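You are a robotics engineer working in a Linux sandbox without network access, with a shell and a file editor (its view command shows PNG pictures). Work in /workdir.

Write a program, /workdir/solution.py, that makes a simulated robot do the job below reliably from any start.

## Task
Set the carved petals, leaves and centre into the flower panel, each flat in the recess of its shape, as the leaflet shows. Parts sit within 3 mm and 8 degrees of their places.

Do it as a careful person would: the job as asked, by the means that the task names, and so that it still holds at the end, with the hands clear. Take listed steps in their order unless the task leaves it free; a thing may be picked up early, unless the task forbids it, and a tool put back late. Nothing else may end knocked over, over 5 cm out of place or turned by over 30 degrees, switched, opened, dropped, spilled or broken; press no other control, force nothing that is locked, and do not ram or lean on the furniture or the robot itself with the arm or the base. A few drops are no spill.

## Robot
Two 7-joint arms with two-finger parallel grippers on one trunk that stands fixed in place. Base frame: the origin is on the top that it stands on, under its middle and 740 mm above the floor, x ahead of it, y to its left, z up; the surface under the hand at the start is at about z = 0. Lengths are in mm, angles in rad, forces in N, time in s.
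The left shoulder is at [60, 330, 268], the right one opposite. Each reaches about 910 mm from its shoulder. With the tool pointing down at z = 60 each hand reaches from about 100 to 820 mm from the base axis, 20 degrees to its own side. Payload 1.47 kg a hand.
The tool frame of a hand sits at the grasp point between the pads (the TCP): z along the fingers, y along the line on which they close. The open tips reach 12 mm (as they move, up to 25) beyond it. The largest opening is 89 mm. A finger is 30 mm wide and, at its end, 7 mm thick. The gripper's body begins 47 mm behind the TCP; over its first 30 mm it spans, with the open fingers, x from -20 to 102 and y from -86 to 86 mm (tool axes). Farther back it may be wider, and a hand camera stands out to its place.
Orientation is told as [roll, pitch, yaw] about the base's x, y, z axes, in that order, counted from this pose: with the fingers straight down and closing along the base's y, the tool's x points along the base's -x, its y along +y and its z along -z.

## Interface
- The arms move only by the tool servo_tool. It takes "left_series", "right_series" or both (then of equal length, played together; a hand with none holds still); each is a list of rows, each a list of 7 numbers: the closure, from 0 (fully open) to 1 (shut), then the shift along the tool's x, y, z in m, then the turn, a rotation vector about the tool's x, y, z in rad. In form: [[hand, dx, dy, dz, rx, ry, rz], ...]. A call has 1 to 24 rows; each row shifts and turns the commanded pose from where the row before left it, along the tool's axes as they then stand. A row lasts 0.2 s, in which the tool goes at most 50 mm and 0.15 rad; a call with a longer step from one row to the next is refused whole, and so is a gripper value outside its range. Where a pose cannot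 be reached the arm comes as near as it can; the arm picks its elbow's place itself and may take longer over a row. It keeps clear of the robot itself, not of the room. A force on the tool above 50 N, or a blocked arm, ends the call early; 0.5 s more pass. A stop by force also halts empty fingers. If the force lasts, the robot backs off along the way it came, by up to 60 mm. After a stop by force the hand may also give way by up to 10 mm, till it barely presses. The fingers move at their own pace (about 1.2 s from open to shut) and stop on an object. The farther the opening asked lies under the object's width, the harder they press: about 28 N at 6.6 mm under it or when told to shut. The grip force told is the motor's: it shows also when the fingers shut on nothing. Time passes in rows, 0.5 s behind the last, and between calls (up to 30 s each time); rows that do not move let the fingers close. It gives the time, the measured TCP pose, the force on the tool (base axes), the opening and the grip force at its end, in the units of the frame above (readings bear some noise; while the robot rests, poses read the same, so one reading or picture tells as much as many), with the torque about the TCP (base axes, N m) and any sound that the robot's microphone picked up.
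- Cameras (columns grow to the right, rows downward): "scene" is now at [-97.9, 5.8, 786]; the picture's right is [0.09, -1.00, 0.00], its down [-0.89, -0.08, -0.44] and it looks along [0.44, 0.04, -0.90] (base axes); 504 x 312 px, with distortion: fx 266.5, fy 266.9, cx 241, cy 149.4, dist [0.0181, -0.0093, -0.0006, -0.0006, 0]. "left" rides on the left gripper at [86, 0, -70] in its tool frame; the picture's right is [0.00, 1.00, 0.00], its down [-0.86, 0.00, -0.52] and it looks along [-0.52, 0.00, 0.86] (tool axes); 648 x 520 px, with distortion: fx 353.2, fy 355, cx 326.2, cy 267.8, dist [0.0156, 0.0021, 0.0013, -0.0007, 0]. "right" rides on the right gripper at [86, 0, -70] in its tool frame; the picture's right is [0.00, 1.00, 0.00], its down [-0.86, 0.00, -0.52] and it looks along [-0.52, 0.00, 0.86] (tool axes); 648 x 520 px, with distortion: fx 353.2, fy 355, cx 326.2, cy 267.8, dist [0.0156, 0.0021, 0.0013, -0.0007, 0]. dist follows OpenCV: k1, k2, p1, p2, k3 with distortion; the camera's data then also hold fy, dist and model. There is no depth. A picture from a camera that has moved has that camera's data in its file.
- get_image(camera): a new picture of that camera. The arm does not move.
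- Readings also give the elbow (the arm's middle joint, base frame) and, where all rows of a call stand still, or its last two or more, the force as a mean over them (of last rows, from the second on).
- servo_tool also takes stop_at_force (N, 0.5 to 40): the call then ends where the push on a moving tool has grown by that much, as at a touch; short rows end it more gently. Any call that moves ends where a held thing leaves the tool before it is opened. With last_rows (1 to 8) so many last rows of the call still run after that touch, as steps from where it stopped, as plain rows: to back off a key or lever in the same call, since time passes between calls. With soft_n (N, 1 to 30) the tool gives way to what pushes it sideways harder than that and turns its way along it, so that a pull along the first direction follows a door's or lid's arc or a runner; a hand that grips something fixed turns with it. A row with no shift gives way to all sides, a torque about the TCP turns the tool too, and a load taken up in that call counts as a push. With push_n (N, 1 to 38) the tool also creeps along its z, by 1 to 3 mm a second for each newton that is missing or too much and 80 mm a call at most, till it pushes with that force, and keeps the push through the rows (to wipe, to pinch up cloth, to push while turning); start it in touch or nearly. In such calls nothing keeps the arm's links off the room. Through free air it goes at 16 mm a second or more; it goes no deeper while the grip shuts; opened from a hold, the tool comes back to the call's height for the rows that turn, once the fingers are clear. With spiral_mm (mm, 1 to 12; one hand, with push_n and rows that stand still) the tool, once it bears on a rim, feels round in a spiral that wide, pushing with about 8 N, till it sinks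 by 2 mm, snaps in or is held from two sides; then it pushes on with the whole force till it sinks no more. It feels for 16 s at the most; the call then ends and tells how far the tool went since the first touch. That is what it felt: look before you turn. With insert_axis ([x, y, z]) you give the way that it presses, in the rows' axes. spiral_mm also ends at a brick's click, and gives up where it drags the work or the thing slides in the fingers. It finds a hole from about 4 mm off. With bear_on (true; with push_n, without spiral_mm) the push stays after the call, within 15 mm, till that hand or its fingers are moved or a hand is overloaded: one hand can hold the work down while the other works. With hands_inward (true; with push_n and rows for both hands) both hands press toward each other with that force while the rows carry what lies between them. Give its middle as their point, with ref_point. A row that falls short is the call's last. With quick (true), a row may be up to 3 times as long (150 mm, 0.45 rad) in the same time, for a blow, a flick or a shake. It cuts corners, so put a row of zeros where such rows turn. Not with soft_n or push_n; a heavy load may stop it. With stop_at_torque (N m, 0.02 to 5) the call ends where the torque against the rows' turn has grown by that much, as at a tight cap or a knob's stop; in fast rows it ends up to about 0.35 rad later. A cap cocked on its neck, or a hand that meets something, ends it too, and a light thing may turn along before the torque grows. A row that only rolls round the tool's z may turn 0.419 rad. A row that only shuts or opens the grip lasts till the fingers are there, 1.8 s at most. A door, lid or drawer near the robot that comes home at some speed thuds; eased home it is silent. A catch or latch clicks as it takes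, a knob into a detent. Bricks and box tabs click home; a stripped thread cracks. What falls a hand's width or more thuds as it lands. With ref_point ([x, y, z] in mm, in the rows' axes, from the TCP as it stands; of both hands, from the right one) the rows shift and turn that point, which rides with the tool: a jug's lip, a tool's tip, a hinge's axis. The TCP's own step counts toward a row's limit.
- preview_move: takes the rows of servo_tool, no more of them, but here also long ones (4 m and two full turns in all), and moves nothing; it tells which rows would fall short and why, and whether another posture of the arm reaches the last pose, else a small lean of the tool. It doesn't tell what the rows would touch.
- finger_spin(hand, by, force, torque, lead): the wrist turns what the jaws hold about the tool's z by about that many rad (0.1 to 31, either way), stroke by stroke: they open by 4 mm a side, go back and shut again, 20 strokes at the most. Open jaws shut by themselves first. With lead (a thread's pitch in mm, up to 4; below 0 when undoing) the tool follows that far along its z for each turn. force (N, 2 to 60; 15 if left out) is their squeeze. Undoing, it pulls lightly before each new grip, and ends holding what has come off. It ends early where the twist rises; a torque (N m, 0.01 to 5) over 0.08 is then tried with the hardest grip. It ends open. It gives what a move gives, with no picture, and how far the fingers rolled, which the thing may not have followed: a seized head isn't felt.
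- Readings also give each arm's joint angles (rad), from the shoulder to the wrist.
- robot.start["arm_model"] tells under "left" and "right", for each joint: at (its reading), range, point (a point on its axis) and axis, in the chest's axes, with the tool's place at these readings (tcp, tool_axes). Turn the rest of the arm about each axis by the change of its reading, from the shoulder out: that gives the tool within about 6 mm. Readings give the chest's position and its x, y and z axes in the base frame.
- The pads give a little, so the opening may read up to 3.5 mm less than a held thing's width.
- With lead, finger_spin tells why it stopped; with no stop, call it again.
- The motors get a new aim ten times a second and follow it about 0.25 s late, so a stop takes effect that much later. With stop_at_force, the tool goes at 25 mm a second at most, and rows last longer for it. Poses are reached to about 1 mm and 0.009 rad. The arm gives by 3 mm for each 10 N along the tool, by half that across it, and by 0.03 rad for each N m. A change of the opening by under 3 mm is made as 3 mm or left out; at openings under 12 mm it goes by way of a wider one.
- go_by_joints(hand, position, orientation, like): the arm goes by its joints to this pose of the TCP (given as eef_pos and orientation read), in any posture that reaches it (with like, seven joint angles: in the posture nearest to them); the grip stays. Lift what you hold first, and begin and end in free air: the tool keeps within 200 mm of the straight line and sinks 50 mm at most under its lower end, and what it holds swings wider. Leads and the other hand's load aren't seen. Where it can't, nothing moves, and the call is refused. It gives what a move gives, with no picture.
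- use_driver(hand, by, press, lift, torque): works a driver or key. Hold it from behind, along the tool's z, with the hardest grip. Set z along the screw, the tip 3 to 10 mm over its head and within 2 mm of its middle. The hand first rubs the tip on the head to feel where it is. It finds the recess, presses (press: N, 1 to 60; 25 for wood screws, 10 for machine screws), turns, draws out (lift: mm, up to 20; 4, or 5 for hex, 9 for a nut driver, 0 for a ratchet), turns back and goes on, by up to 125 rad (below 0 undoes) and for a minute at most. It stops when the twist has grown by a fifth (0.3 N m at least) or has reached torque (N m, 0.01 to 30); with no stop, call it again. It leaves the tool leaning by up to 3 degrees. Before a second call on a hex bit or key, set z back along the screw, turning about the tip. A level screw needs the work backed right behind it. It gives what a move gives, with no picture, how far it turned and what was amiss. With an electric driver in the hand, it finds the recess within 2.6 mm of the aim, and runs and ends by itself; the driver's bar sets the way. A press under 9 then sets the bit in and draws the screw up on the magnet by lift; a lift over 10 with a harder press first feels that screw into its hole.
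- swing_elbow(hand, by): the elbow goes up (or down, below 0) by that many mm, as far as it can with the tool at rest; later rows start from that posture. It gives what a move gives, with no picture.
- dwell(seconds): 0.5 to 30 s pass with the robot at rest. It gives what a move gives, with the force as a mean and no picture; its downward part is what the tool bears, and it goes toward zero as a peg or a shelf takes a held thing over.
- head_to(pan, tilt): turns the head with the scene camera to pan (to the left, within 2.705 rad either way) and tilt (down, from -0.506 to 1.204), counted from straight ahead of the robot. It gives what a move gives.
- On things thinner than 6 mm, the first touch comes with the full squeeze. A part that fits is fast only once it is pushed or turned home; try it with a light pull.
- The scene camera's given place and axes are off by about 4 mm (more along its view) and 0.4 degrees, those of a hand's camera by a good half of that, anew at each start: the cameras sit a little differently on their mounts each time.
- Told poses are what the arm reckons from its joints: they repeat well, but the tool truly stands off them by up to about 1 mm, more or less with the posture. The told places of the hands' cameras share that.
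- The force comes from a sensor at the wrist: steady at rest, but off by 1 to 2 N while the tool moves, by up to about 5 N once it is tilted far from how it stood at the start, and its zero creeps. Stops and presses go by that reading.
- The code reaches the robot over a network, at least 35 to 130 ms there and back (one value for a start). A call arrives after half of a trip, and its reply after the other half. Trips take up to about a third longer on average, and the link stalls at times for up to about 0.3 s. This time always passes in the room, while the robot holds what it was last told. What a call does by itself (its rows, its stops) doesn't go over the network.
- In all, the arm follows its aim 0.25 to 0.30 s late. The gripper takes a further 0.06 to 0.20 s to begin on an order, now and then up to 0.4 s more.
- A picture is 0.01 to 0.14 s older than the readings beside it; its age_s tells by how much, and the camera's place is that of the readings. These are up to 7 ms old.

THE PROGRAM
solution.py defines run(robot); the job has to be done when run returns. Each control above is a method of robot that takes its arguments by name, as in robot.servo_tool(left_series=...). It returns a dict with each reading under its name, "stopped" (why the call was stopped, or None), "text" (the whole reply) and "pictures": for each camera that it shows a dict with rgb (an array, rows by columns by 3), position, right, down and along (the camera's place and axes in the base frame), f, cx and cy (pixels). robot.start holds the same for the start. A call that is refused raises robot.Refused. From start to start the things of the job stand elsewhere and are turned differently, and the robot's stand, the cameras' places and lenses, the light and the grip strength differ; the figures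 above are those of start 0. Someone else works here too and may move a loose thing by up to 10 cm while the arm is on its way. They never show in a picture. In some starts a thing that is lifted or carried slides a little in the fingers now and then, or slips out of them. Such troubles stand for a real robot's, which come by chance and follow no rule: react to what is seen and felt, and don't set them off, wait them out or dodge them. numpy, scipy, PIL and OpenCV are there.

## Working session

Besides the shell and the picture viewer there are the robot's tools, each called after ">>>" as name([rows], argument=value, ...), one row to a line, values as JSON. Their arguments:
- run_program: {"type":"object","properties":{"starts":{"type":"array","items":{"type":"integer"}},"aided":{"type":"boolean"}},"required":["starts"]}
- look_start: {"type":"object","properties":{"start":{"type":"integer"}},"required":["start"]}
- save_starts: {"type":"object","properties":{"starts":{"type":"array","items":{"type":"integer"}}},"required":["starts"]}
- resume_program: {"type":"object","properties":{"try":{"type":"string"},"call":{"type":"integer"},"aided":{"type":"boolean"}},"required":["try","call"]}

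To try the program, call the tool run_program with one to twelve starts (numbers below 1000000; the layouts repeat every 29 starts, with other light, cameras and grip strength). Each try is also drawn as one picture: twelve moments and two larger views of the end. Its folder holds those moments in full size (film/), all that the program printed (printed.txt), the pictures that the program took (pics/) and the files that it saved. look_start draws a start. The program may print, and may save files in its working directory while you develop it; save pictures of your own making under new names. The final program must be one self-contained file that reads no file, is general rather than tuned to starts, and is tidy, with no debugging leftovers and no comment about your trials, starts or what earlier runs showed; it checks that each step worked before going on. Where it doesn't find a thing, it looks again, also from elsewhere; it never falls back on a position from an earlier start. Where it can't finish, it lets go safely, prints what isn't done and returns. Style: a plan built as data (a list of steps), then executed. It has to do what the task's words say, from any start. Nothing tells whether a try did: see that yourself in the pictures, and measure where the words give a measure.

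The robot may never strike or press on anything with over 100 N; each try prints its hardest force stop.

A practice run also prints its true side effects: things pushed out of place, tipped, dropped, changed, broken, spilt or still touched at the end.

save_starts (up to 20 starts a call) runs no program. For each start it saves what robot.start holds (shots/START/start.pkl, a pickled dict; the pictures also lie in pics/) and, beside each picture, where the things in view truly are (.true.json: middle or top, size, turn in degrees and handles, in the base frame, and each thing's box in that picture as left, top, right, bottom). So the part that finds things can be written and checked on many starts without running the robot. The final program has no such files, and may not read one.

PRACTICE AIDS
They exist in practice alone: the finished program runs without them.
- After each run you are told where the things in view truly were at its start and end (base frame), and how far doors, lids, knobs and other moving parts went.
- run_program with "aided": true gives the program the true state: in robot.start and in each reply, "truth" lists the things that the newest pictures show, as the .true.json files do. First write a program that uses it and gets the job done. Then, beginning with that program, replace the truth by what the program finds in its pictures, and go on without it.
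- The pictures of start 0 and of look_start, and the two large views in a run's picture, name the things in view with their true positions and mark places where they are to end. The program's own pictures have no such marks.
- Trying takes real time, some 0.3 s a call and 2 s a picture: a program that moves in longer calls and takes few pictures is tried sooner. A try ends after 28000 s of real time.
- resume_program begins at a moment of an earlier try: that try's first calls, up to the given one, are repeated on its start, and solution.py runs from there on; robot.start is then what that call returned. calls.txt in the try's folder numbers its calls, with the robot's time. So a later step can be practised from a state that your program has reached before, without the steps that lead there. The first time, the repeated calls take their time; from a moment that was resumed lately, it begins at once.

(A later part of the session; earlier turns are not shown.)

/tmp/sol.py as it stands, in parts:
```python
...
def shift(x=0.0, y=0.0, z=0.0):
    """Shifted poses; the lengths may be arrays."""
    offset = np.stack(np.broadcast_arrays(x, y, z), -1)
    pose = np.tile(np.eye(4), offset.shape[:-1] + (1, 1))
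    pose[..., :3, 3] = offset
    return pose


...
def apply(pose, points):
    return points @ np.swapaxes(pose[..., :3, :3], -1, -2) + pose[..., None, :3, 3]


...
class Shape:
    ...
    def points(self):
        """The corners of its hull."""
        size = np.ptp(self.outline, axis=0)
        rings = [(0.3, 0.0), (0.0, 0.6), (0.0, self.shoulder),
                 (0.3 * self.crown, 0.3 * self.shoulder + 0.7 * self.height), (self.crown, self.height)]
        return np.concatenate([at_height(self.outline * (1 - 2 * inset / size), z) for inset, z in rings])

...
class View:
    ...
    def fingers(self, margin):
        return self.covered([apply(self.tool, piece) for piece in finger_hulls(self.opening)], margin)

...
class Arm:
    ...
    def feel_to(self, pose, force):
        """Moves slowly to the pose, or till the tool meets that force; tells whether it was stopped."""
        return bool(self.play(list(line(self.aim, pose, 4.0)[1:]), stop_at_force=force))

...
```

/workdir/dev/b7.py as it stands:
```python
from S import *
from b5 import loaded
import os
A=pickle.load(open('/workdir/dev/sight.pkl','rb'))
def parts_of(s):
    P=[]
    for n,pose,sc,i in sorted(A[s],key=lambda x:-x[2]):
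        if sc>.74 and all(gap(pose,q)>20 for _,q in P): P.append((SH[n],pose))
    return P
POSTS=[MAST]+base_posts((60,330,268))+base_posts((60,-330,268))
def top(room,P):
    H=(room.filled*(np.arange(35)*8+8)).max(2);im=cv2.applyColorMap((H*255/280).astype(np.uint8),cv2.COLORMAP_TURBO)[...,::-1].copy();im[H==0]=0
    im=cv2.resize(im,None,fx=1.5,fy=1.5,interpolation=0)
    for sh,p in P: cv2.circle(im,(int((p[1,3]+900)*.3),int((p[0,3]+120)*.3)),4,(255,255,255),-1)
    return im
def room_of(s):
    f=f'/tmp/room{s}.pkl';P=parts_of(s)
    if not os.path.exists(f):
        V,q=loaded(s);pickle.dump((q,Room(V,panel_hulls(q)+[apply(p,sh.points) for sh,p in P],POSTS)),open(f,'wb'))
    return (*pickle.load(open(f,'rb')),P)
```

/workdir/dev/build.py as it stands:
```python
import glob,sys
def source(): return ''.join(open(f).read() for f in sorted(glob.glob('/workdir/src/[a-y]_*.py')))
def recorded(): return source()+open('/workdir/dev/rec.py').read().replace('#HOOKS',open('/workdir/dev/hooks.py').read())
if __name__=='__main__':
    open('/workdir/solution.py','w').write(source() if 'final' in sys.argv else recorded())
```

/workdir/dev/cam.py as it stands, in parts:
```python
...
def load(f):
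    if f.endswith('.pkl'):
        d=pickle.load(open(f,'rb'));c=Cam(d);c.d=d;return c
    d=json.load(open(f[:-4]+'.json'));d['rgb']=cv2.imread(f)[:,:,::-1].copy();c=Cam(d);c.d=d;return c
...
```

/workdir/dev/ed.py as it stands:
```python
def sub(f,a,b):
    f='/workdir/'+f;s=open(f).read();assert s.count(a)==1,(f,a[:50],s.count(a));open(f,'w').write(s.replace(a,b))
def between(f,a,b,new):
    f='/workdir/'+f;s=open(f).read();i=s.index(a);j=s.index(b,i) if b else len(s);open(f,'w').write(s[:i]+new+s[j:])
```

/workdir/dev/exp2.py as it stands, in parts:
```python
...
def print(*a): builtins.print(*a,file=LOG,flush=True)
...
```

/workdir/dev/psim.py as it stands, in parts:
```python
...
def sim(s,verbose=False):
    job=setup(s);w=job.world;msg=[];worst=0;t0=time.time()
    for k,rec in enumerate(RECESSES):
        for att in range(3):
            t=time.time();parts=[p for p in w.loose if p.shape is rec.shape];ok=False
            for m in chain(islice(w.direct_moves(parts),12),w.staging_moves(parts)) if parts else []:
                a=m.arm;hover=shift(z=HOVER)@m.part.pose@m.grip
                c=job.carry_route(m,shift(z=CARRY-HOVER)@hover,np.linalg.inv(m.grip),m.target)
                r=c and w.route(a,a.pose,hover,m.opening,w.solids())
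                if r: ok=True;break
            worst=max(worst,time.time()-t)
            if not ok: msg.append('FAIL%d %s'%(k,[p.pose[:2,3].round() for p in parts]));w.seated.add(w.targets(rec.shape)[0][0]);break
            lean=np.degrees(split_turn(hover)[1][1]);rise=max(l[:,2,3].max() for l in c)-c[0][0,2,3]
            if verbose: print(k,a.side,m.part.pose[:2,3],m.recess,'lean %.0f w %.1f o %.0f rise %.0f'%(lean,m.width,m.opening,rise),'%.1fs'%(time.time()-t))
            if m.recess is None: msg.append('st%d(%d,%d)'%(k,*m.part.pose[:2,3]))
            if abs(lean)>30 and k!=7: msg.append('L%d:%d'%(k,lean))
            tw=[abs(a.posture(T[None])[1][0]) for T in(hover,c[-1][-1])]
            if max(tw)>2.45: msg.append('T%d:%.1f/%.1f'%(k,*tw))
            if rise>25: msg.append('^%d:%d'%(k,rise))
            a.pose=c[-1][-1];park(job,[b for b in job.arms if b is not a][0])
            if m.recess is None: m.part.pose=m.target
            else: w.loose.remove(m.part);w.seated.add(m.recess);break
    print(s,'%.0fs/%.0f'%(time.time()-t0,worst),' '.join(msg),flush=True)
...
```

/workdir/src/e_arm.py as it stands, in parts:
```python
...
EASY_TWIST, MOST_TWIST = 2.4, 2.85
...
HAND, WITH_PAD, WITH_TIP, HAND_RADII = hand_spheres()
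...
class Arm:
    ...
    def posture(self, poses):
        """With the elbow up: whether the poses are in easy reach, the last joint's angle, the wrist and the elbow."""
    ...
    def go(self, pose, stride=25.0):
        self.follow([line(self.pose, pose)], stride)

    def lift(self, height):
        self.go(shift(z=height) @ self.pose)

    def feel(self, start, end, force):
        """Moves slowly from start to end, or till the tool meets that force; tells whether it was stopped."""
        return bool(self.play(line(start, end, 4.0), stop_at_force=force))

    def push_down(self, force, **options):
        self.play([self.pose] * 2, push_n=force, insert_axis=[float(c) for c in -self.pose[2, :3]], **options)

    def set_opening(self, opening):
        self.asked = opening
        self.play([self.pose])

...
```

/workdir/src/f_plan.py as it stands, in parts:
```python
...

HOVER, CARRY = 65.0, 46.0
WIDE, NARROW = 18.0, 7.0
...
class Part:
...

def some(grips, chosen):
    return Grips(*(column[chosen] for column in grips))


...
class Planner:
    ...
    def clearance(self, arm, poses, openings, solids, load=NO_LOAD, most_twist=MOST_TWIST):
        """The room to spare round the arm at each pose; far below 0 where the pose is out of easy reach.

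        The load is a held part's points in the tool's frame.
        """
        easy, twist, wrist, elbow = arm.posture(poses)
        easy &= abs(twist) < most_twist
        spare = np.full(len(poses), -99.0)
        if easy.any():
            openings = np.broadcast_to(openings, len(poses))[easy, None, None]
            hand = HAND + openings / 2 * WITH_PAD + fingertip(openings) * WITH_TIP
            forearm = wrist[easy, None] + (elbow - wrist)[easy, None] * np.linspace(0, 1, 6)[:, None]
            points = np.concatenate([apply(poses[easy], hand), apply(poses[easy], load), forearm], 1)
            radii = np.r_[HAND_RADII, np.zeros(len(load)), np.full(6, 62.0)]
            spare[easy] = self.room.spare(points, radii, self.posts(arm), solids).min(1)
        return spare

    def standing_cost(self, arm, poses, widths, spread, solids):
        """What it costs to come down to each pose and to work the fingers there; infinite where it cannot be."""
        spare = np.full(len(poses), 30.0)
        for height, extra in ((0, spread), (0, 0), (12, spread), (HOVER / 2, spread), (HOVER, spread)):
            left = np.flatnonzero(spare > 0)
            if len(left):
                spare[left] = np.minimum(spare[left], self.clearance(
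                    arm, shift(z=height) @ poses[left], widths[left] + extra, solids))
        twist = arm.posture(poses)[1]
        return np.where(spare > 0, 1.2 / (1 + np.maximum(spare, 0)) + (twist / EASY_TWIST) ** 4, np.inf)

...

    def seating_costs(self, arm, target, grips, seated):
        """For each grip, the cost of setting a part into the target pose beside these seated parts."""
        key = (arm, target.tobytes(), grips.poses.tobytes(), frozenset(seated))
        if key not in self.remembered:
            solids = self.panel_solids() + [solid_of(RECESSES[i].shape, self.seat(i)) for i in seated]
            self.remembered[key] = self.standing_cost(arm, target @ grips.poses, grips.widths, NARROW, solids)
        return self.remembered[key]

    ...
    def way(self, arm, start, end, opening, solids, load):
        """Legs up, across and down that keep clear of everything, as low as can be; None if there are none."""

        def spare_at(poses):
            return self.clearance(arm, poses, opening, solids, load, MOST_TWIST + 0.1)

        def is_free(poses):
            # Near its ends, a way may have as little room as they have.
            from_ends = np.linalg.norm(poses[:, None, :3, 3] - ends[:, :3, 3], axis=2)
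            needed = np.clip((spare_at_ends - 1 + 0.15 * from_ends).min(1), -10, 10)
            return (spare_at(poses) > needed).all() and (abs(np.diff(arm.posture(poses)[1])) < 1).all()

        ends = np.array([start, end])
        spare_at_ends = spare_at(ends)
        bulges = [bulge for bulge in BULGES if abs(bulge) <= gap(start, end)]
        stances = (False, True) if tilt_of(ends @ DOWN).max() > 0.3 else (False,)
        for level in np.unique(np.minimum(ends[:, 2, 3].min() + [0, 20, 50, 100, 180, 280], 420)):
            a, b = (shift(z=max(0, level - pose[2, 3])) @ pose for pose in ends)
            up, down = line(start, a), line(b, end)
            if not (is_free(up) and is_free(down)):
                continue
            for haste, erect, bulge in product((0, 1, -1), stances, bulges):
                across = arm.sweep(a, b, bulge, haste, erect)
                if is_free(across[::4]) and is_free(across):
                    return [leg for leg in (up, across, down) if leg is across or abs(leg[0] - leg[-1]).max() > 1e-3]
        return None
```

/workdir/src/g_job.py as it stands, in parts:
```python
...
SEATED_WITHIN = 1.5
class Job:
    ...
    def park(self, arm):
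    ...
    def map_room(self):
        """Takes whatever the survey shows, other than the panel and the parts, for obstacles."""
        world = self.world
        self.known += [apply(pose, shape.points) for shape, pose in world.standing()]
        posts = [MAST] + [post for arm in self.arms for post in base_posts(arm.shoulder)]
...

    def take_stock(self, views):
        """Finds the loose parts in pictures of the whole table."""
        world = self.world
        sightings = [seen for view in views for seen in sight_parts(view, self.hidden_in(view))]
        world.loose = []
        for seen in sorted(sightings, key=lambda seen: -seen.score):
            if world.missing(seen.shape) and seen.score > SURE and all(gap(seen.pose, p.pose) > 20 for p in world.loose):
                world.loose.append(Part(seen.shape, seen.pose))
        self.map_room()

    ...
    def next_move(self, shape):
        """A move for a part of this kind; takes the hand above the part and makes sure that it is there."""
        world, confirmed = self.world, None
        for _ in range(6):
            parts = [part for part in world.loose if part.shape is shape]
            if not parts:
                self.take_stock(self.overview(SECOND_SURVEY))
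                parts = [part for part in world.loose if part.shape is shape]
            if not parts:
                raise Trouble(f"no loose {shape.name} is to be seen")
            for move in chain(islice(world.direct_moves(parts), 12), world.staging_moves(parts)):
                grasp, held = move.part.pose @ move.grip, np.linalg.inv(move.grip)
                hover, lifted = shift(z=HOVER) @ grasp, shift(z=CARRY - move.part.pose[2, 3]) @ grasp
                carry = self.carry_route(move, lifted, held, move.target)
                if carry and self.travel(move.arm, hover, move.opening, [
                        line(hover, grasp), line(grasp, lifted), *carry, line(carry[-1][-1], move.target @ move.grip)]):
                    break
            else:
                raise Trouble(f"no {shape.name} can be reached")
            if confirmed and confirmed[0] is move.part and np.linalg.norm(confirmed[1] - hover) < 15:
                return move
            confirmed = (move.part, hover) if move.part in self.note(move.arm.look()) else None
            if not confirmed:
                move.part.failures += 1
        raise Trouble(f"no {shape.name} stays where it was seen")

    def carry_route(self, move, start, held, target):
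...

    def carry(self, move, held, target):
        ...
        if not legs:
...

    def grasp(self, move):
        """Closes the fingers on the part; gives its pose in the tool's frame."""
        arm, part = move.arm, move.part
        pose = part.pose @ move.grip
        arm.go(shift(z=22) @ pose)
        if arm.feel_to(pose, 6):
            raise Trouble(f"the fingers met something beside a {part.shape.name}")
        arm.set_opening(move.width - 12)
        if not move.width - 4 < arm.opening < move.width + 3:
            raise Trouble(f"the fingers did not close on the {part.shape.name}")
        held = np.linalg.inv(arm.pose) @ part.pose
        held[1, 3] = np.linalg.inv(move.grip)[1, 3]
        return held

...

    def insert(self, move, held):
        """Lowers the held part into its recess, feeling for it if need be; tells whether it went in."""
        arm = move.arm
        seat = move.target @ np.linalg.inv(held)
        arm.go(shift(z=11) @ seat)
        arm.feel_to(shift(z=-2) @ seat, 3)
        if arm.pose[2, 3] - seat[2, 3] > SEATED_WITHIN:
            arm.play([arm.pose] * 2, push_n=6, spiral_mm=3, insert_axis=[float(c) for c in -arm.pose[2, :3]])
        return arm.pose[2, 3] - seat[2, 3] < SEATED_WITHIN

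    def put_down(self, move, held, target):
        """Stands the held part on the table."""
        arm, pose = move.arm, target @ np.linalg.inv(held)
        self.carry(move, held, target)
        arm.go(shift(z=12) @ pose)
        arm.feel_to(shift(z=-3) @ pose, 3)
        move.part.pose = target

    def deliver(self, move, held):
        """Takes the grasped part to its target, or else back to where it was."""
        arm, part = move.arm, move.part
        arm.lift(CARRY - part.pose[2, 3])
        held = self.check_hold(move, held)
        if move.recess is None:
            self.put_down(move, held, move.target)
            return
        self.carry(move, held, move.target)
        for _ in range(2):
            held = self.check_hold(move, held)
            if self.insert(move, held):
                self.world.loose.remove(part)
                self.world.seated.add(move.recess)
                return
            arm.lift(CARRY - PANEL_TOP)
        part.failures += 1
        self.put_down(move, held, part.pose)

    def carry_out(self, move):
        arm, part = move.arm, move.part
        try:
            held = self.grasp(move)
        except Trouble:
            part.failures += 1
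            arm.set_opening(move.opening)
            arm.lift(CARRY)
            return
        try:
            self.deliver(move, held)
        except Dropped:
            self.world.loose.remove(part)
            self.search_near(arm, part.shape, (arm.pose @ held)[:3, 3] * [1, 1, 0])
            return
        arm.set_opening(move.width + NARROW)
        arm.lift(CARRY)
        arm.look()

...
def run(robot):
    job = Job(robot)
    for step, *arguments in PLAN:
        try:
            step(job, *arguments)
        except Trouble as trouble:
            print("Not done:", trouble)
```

```bash
cd /workdir/dev && cat ../runs/017_start1/log.txt | grep -v PREVIEW | head -5; python - <<'EOF'
from S import *
import re,collections
O=pickle.load(open('/workdir/runs/017_start1/map.pkl','rb'))
D=collections.defaultdict(list)
for lean,tw,r,h,ok,t,e,tws,w,T in O:
    m=re.search(r'row (\d+)',t)
    D[lean,tw].append((r,h,ok,e,np.linalg.norm(w),np.hypot(*w[:2]),m and m.group(1),'b' if 'body' in t else 'j' if 'joint' in t else '?'))
for k,L in D.items():
    print(k,' | '.join('%d:'%r+','.join('%s%d%s'%('+' if ok else '-'+why+row,sp,'' if e else '!') for r2,h,ok,e,sp,hz,row,why in L if r2==r and h!=30) for r in sorted({x[0] for x in L})))
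print({re.sub(r'[\d.]+','N',o[5])[:170] for o in O})
EOF
```

```text
(0, 0) 80:-j577!,-j512! | 100:-j680!,-j526! | 120:-j688!,-j545! | 140:+100!,-j665! | 170:+121!,-j694! | 200:+146,+124! | 230:+172,+154 | 260:+199,+184
(0, 1.57) 80:-b577!,-j512! | 100:-b580!,-j526! | 120:-b688!,-j545! | 140:-b6100!,-j665! | 170:+121!,-j694! | 200:+146,+124! | 230:+172,+154 | 260:+199,+184
(-10, 0) 80:-b6100!,-j656! | 100:-b6112!,-j675! | 120:+126!,-j694! | 140:+141,+114! | 170:+166,+143 | 200:+192,+173 | 230:+219,+203 | 260:+247,+233
(-20, 0) 80:-b6133!,-b6103! | 100:+149,+123! | 120:+165,+142 | 140:+183,+162 | 170:+210,+192 | 200:+237,+222 | 230:+265,+252 | 260:+294,+282
(-28, 0) 80:+161,+141 | 100:+179,+160 | 120:+197,+180 | 140:+215,+200 | 170:+243,+230 | 200:+272,+260 | 230:+301,+290 | 260:+330,+320
(-35, 0) 80:+187,+173 | 100:+206,+193 | 120:+224,+213 | 140:+243,+233 | 170:+272,+263 | 200:+301,+293 | 230:+331,+323 | 260:+360,+353
(-35, 0.5) 80:+181,+166 | 100:+198,+185 | 120:+216,+205 | 140:+234,+224 | 170:+262,+253 | 200:+290,+282 | 230:+319,+311 | 260:+347,+341
(-28, 0.8) 80:-b6147,-b6125! | 100:+162,+143 | 120:+178,+161 | 140:+195,+180 | 170:+221,+208 | 200:+247,+236 | 230:+275,+265 | 260:+302,+294
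(20, 2.6) 80:-b6128!,-b697! | 100:-b6142,-b6116! | 120:-b6158,-b6135! | 140:+175,+154 | 170:+201,+183 | 200:+228,+213 | 230:+256,+242 | 260:+284,+272
(30, 2.6) 80:-b6162,-b6143 | 100:-b6178,-b6161 | 120:+196,+181 | 140:+214,+200 | 170:+241,+229 | 200:+269,+258 | 230:+297,+287 | 260:+325,+317
(43, 2.6) 80:-b6208,-b6201 | 100:+226,+220 | 120:+244,+238 | 140:+263,+257 | 170:+291,+286 | 200:+319,+315 | 230:+348,+344 | 260:+376,+373
(55, 2.6) 80:-b6250,-b6253 | 100:+269,+271 | 120:+287,+290 | 140:+306,+308 | 170:+334,+336 | 200:+363,+365 | 230:+391,+393 | 260:+420,+422
(55, 2.2) 80:-b6233,-b6237 | 100:-b6249,-b6252 | 120:+264,+268 | 140:+281,+284 | 170:+305,+309 | 200:+331,+335 | 230:+357,+361 | 260:+383,+387
(43, 2.2) 80:-b6192,-b6185 | 100:-b6207,-b6201 | 120:+223,+218 | 140:+239,+235 | 170:+265,+261 | 200:+290,+288 | 230:+317,+315 | 260:+344,+342
{"right hand would fall short: row N (row N: the arm would meet the robot's body; short by N mm and N rad; no clear posture reaches the last pose from here)", 'every row is in reach', 'right hand would fall short: row N (row N: joint N at its end (N is at the shoulder); short by N mm and N rad; another posture of the arm reaches the last pose)', "right hand would fall short: row N (row N: the arm would meet the robot's body; short by N mm and N rad; another posture of the arm reaches the last pose)", 'right hand would fall short: row N (row N: joint N, N at its end (N is at the shoulder); short by N mm and N rad; no clear posture reaches the last pose from here)', "right hand would fall short: row N, N (row N: the arm would meet the robot's body; short by N mm and N rad; no clear posture reaches the last pose from here)", 'right hand would fall short: row N, N (row N: joint N, N at its end (N is at the shoulder); short by N mm and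 N rad; no clear posture reaches the last pose from here; it ', 'right hand would fall short: row N, N (row N: joint N, N at its end (N is at the shoulder); short by N mm and N rad; no clear posture reaches the last pose from here)', 'right hand would fall short: row N, N (row N: joint N at its end (N is at the shoulder); short by N mm and N rad; no clear posture reaches the last pose from here; it doe', 'right hand would fall short: row N (row N: joint N, N at its end (N is at the shoulder); short by N mm and N rad; no clear posture reaches the last pose from here; it doe', 'right hand would fall short: row N (row N: joint N, N at its end (N is at the shoulder); short by N mm and N rad; another posture of the arm reaches the last pose)', "right hand would fall short: row N (row N: the arm would meet the robot's body; short by N mm and N rad; no clear posture reaches the last pose from here; it does with th", 'right hand would fall short: row N, N (row N: joint N at its end (N is at the shoulder); short by N mm and N rad; no clear posture reaches the last pose from here)', 'right hand would fall short: row N (row N: joint N at its end (N is at the shoulder); short by N mm and N rad; no clear posture reaches the last pose from here; it does w'}
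```

```bash
cd /workdir/dev && cat > p1.py <<'EOF'
from ed import *
F='src/f_plan.py'
sub(F,'HOVER, CARRY = 65.0, 46.0','HOVER, LIFT, CARRY = 65.0, 30.0, 46.0')
sub(F,'''def some(grips, chosen):''','''def backed(poses, distance):
    """Tool poses drawn back along the fingers."""
    return poses @ shift(z=-distance)


def raised(poses, height):
    return shift(z=height) @ poses


def some(grips, chosen):''')
sub(F,'''            points = np.concatenate([apply(poses[easy], hand), apply(poses[easy], load), forearm], 1)
            radii = np.r_[HAND_RADII, np.zeros(len(load)), np.full(6, 62.0)]''','''            points = np.concatenate([apply(poses[easy], hand), apply(poses, load)[easy], forearm], 1)
            radii = np.r_[HAND_RADII, np.zeros(load.shape[-2]), np.full(6, 62.0)]''')
between(F,'    def standing_cost','    def seating_costs','''    def standing_cost(self, arm, poses, widths, spread, solids, away=raised):
        """What it costs to come to each pose and to work the fingers there; infinite where it cannot be."""
        spare = np.full(len(poses), 30.0)
        for distance, extra in ((0, spread), (0, 0), (12, spread), (LIFT, spread), (HOVER, spread)):
            left = np.flatnonzero(spare > 0)
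            if len(left):
                spare[left] = np.minimum(spare[left], self.clearance(
                    arm, away(poses[left], distance), widths[left] + extra, solids))
        twist = arm.posture(poses)[1]
        return np.where(spare > 0, 1.2 / (1 + np.maximum(spare, 0)) + (twist / EASY_TWIST) ** 4, np.inf)

    def pick_costs(self, arm, part, grips):
        """For each grip, the cost of taking the part with it and the opening to come with."""
        solids, poses = self.solids(part), part.pose @ grips.poses
        costs = self.standing_cost(arm, poses, grips.widths, WIDE, solids, backed)
        tight = ~np.isfinite(costs)
        costs[tight] = 1 + self.standing_cost(arm, poses[tight], grips.widths[tight], NARROW, solids, backed)
        for distance in (12, LIFT):
            left = np.flatnonzero(np.isfinite(costs))
            loads = apply(np.linalg.inv(grips.poses[left]), part.shape.points[::3])
            blocked = self.clearance(arm, backed(poses[left], distance), grips.widths[left], solids, loads) <= 0
            costs[left[blocked]] = np.inf
        return costs + grips.costs + 2 * part.failures, grips.widths + np.where(tight, NARROW, WIDE)

''')
sub(F,'a, b = (shift(z=max(0, level - pose[2, 3])) @ pose for pose in ends)','a, b = (raised(pose, max(0, level - pose[2, 3])) for pose in ends)')
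G='src/g_job.py'
sub(G,'''                hover, lifted = shift(z=HOVER) @ grasp, shift(z=CARRY - move.part.pose[2, 3]) @ grasp
''','''                hover, lifted = backed(grasp, HOVER), backed(grasp, LIFT)
''')
sub(G,'''        world, confirmed = self.world, None
        for _ in range(6):''','''        world, confirmed = self.world, None
        for arm in self.arms:
            if arm.askew:
                self.park(arm)
        for _ in range(6):''')
sub(G,'''        pose = part.pose @ move.grip
        arm.go(shift(z=22) @ pose)
        if arm.feel_to(pose, 6):''','''        pose = part.pose @ move.grip
        arm.go(backed(pose, 24))
        if arm.feel(backed(pose, 24), pose, 6):''')
between(G,'    def insert(self','    def deliver','''    def insert(self, move, held):
        """Lowers the held part into its recess, feeling for it if need be; tells whether it went in."""
        arm = move.arm
        seat = move.target @ np.linalg.inv(held)
        arm.go(raised(seat, 12))
        arm.feel(raised(seat, 12), raised(seat, -2), 3)
        for options in ({}, {"spiral_mm": 3}):
            if arm.pose[2, 3] - seat[2, 3] > SEATED_WITHIN:
                arm.push_down(6, **options)
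        return arm.pose[2, 3] - seat[2, 3] < SEATED_WITHIN

    def put_down(self, move, held, target):
        """Stands the held part on the table."""
        arm, pose = move.arm, target @ np.linalg.inv(held)
        self.carry(move, held, target)
        arm.go(raised(pose, 14))
        arm.feel(raised(pose, 14), raised(pose, -4), 3)
        move.part.pose = target

''')
sub(G,'''        arm.lift(CARRY - part.pose[2, 3])
        held = self''','''        arm.go(backed(arm.pose, LIFT))
        held = self''')
sub(G,'''            arm.set_opening(move.opening)
            arm.lift(CARRY)''','''            arm.set_opening(move.opening)
            arm.go(backed(arm.pose, HOVER))''')
sub(G,'''            print("Not done:", trouble)''','''            print("Not done:", trouble)
            return''')
sub(G,'''                world.loose.append(Part(seen.shape, seen.pose))
        self.map_room()''','''                world.loose.append(Part(seen.shape, seen.pose))
        self.map_room()''')
sub('dev/psim.py','''hover=shift(z=HOVER)@m.part.pose@m.grip
                c=job.carry_route(m,shift(z=CARRY-HOVER)@hover''','''hover=backed(m.part.pose@m.grip,HOVER)
                c=job.carry_route(m,backed(hover,LIFT-HOVER)''')
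EOF
python p1.py; export OMP_NUM_THREADS=1 OPENBLAS_NUM_THREADS=1; python psim.py 1 11 & python psim.py 12 25; wait; python build.py
```

```text
12 8s/2 ^5:86 st7(483,-152) T7:2.7/2.6 ^7:49 st11(145,395) ^11:92 ^12:87 ^18:72
1 10s/1 st7(91,-405) ^7:50 ^9:87
25 11s/2 ^3:86 st6(165,-286) st7(162,-90) T7:2.7/2.6 ^7:49 T10:2.5/0.2 ^10:87 st15(43,207) ^16:93 ^17:87
11 13s/1 ^0:100 ^1:50 ^2:50 ^3:86 L6:-34 st7(426,-297) ^7:86 L10:-35 L11:43 T11:2.6/2.1 ^17:87
```

```bash
cd /workdir/dev && sed -i 's/+ \[0, 20, 50, 100, 180, 280\], 420/+ [0, 15, 30, 45, 65, 100, 180, 280], 420/' ../src/f_plan.py && python build.py
```

```text
(no output)
```

>>> run_program(starts=[0,1,2,3], aided=true)

```text
start 0: the program ran to its end; ended at 472 s after 285 calls; force stops 0; side effects: none; picture: runs/018_start0/film.png
truly, at the start (base frame, mm): round petal middle [505.0, -386.0, 10.0], turned 164.0 degrees; round petal middle [370.0, -375.0, 10.0], turned -71.0 degrees; round petal middle [291.0, -273.0, 10.0], turned 165.0 degrees; round petal middle [384.0, -146.0, 10.0], turned 59.0 degrees; round petal middle [273.0, -358.0, 10.0], turned 59.0 degrees; round petal middle [88.0, -183.0, 10.0], turned 59.0 degrees; round petal middle [460.0, -295.0, 10.0], turned -177.0 degrees; round petal middle [486.0, -249.0, 10.0], turned 176.0 degrees; long petal middle [77.0, 115.0, 8.0], turned -46.0 degrees; long petal middle [235.0, 447.0, 8.0], turned 2.0 degrees; long petal middle [357.0, 418.0, 8.0], turned -155.0 degrees; long petal middle [367.0, 314.0, 8.0], turned 177.0 degrees; short petal middle [503.0, 338.0, 8.0], turned 98.0 degrees; short petal middle [471.0, 472.0, 8.0], turned 92.0 degrees; short petal middle [163.0, 213.0, 8.0], turned 103.0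 degrees; short petal middle [203.0, 294.0, 8.0], turned -126.0 degrees
truly, at the end (base frame, mm): round petal middle [261.0, -31.0, 22.0], turned -112.0 degrees; round petal middle [286.0, 31.0, 22.0], turned 68.0 degrees; round petal middle [261.0, 31.0, 22.0], turned 112.0 degrees; round petal middle [109.0, 16.0, 10.0], turned -120.0 degrees; round petal middle [243.0, -13.0, 22.0], turned -159.0 degrees; round petal middle [286.0, -30.0, 22.0], turned -69.0 degrees; round petal middle [244.0, 13.0, 22.0], turned 154.0 degrees; round petal middle [305.0, 12.0, 22.0], turned 24.0 degrees; long petal middle [77.0, 115.0, 8.0], turned -46.0 degrees; long petal middle [235.0, 447.0, 8.0], turned 2.0 degrees; long petal middle [357.0, 418.0, 8.0], turned -155.0 degrees; long petal middle [367.0, 314.0, 8.0], turned 177.0 degrees; short petal middle [503.0, 338.0, 8.0], turned 98.0 degrees; short petal middle [163.0, 213.0, 8.0], turned 103.0 degrees; short petal middle [203.0, 294.0, 8.0], turned -126.0 degrees; carved leaf middle [134.0, -71.0, 8.0], turned -167.0 degrees
Not done: no round petal stays where it was seen

start 1: the program ran to its end; ended at 754 s after 469 calls; force stops 0; side effects: none; picture: runs/018_start1/film.png
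truly, at the start (base frame, mm): round petal middle [566.0, -480.0, 10.0], turned -22.0 degrees; round petal middle [423.0, -475.0, 10.0], turned -121.0 degrees; round petal middle [289.0, -395.0, 10.0], turned 112.0 degrees; round petal middle [458.0, -205.0, 10.0], turned -178.0 degrees; round petal middle [481.0, -469.0, 10.0], turned -41.0 degrees; round petal middle [90.0, -405.0, 10.0], turned -107.0 degrees; round petal middle [169.0, -300.0, 10.0], turned -64.0 degrees; round petal middle [369.0, -425.0, 10.0], turned -49.0 degrees; long petal middle [419.0, 345.0, 8.0], turned -90.0 degrees; long petal middle [142.0, 112.0, 8.0], turned -169.0 degrees; long petal middle [249.0, 144.0, 8.0], turned 66.0 degrees; short petal middle [463.0, -9.0, 8.0], turned -75.0 degrees; short petal middle [351.0, 184.0, 8.0], turned -15.0 degrees; short petal middle [373.0, 247.0, 8.0], turned -142.0 degrees; short petal middle [236.0, 312.0, 8.0], turned 156.0 degrees; carved leaf middle [544.0, 191.0, 8.0], turned 57.0 degrees
truly, at the end (base frame, mm): round petal middle [293.0, -137.0, 22.0], turned 153.0 degrees; round petal middle [294.0, -163.0, 22.0], turned -158.0 degrees; round petal middle [311.0, -119.0, 22.0], turned 113.0 degrees; round petal middle [311.0, -181.0, 22.0], turned -113.0 degrees; round petal middle [355.0, -137.0, 22.0], turned 26.0 degrees; round petal middle [355.0, -163.0, 22.0], turned -22.0 degrees; round petal middle [337.0, -180.0, 22.0], turned -66.0 degrees; round petal middle [336.0, -119.0, 22.0], turned 70.0 degrees; long petal middle [274.0, -100.0, 20.0], turned 135.0 degrees; long petal middle [274.0, -200.0, 20.0], turned -134.0 degrees; long petal middle [375.0, -100.0, 20.0], turned 45.0 degrees; long petal middle [374.0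, -200.0, 20.0], turned -44.0 degrees; short petal middle [388.0, -149.0, 20.0], turned 0.0 degrees; short petal middle [324.0, -213.0, 20.0], turned -90.0 degrees; short petal middle [324.0, -85.0, 20.0], turned 91.0 degrees; short petal middle [260.0, -150.0, 20.0], turned -178.0 degrees

start 2: the program ran to its end; ended at 362 s after 218 calls; force stops 0; side effects: none; picture: runs/018_start2/film.png
truly, at the start (base frame, mm): round petal middle [197.0, -88.0, 10.0], turned 12.0 degrees; round petal middle [465.0, -227.0, 10.0], turned -172.0 degrees; round petal middle [333.0, -400.0, 10.0], turned -82.0 degrees; round petal middle [458.0, -274.0, 10.0], turned 158.0 degrees; round petal middle [510.0, -317.0, 10.0], turned 82.0 degrees; round petal middle [206.0, -245.0, 10.0], turned 13.0 degrees; round petal middle [316.0, -270.0, 10.0], turned -157.0 degrees; round petal middle [385.0, -402.0, 10.0], turned -128.0 degrees; long petal middle [444.0, 254.0, 8.0], turned -95.0 degrees; long petal middle [119.0, 64.0, 8.0], turned -107.0 degrees; long petal middle [512.0, 253.0, 8.0], turned -78.0 degrees; long petal middle [370.0, 385.0, 8.0], turned 107.0 degrees; short petal middle [359.0, 278.0, 8.0], turned -130.0 degrees; short petal middle [106.0, 216.0, 8.0], turned -88.0 degrees; short petal middle [244.0, 215.0, 8.0], turned -4.0 degrees; short petal middle [447.0, 176.0, 8.0], turned -46.0 degrees
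truly, at the end (base frame, mm): round petal middle [354.0, -37.0, 22.0], turned 22.0 degrees; round petal middle [294.0, -37.0, 22.0], turned 158.0 degrees; round petal middle [337.0, -80.0, 22.0], turned -67.0 degrees; round petal middle [336.0, -19.0, 22.0], turned 68.0 degrees; round petal middle [293.0, -63.0, 22.0], turned -158.0 degrees; round petal middle [206.0, -245.0, 10.0], turned 13.0 degrees; round petal middle [311.0, -19.0, 22.0], turned 109.0 degrees; round petal middle [311.0, -81.0, 22.0], turned -109.0 degrees; long petal middle [444.0, 254.0, 8.0], turned -95.0 degrees; long petal middle [119.0, 64.0, 8.0], turned -107.0 degrees; long petal middle [512.0, 253.0, 8.0], turned -78.0 degrees; short petal middle [359.0, 278.0, 8.0], turned -130.0 degrees; short petal middle [106.0, 216.0, 8.0], turned -88.0 degrees; short petal middle [244.0, 215.0, 8.0], turned -4.0 degrees; carved leaf middle [310.0, 179.0, 8.0], turned -97.0 degrees; carved leaf middle [470.0, -143.0, 8.0], turned 63.0 degrees
Not done: no round petal stays where it was seen

start 3: the program ran to its end; ended at 685 s after 419 calls; force stops 0; side effects: none; picture: runs/018_start3/film.png
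truly, at the start (base frame, mm): round petal middle [301.0, -366.0, 10.0], turned -34.0 degrees; round petal middle [459.0, -164.0, 10.0], turned 82.0 degrees; round petal middle [447.0, -44.0, 10.0], turned 13.0 degrees; round petal middle [357.0, -350.0, 10.0], turned 53.0 degrees; round petal middle [228.0, -355.0, 10.0], turned 114.0 degrees; round petal middle [138.0, -99.0, 10.0], turned 109.0 degrees; round petal middle [533.0, -387.0, 10.0], turned 129.0 degrees; round petal middle [568.0, -312.0, 10.0], turned 31.0 degrees; long petal middle [205.0, 344.0, 8.0], turned -151.0 degrees; long petal middle [297.0, 262.0, 8.0], turned 120.0 degrees; long petal middle [401.0, 323.0, 8.0], turned 25.0 degrees; long petal middle [484.0, 291.0, 8.0], turned -154.0 degrees; short petal middle [159.0, 249.0, 8.0], turned -153.0 degrees; short petal middle [430.0, 439.0, 8.0], turned 26.0 degrees; short petal middle [170.0, 89.0, 8.0], turned 45.0 degrees; short petal middle [291.0, 430.0, 8.0], turned 128.0 degrees
truly, at the end (base frame, mm): round petal middle [337.0, -19.0, 22.0], turned 69.0 degrees; round petal middle [337.0, -81.0, 22.0], turned -69.0 degrees; round petal middle [354.0, -37.0, 22.0], turned 23.0 degrees; round petal middle [293.0, -62.0, 22.0], turned -160.0 degrees; round petal middle [355.0, -62.0, 22.0], turned -22.0 degrees; round petal middle [293.0, -37.0, 22.0], turned 157.0 degrees; round petal middle [311.0, -81.0, 22.0], turned -112.0 degrees; round petal middle [311.0, -20.0, 22.0], turned 112.0 degrees; long petal middle [273.0, -100.0, 20.0], turned -135.0 degrees; long petal middle [273.0, 0.0, 20.0], turned 135.0 degrees; long petal middle [375.0, -100.0, 20.0], turned -45.0 degrees; long petal middle [374.0, 0.0, 20.0], turned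 45.0 degrees; short petal middle [388.0, -50.0, 20.0], turned -1.0 degrees; short petal middle [324.0, -114.0, 20.0], turned -90.0 degrees; short petal middle [259.0, -50.0, 20.0], turned -180.0 degrees; short petal middle [324.0, 15.0, 20.0], turned 91.0 degrees
Not done: no centre stays where it was seen
```

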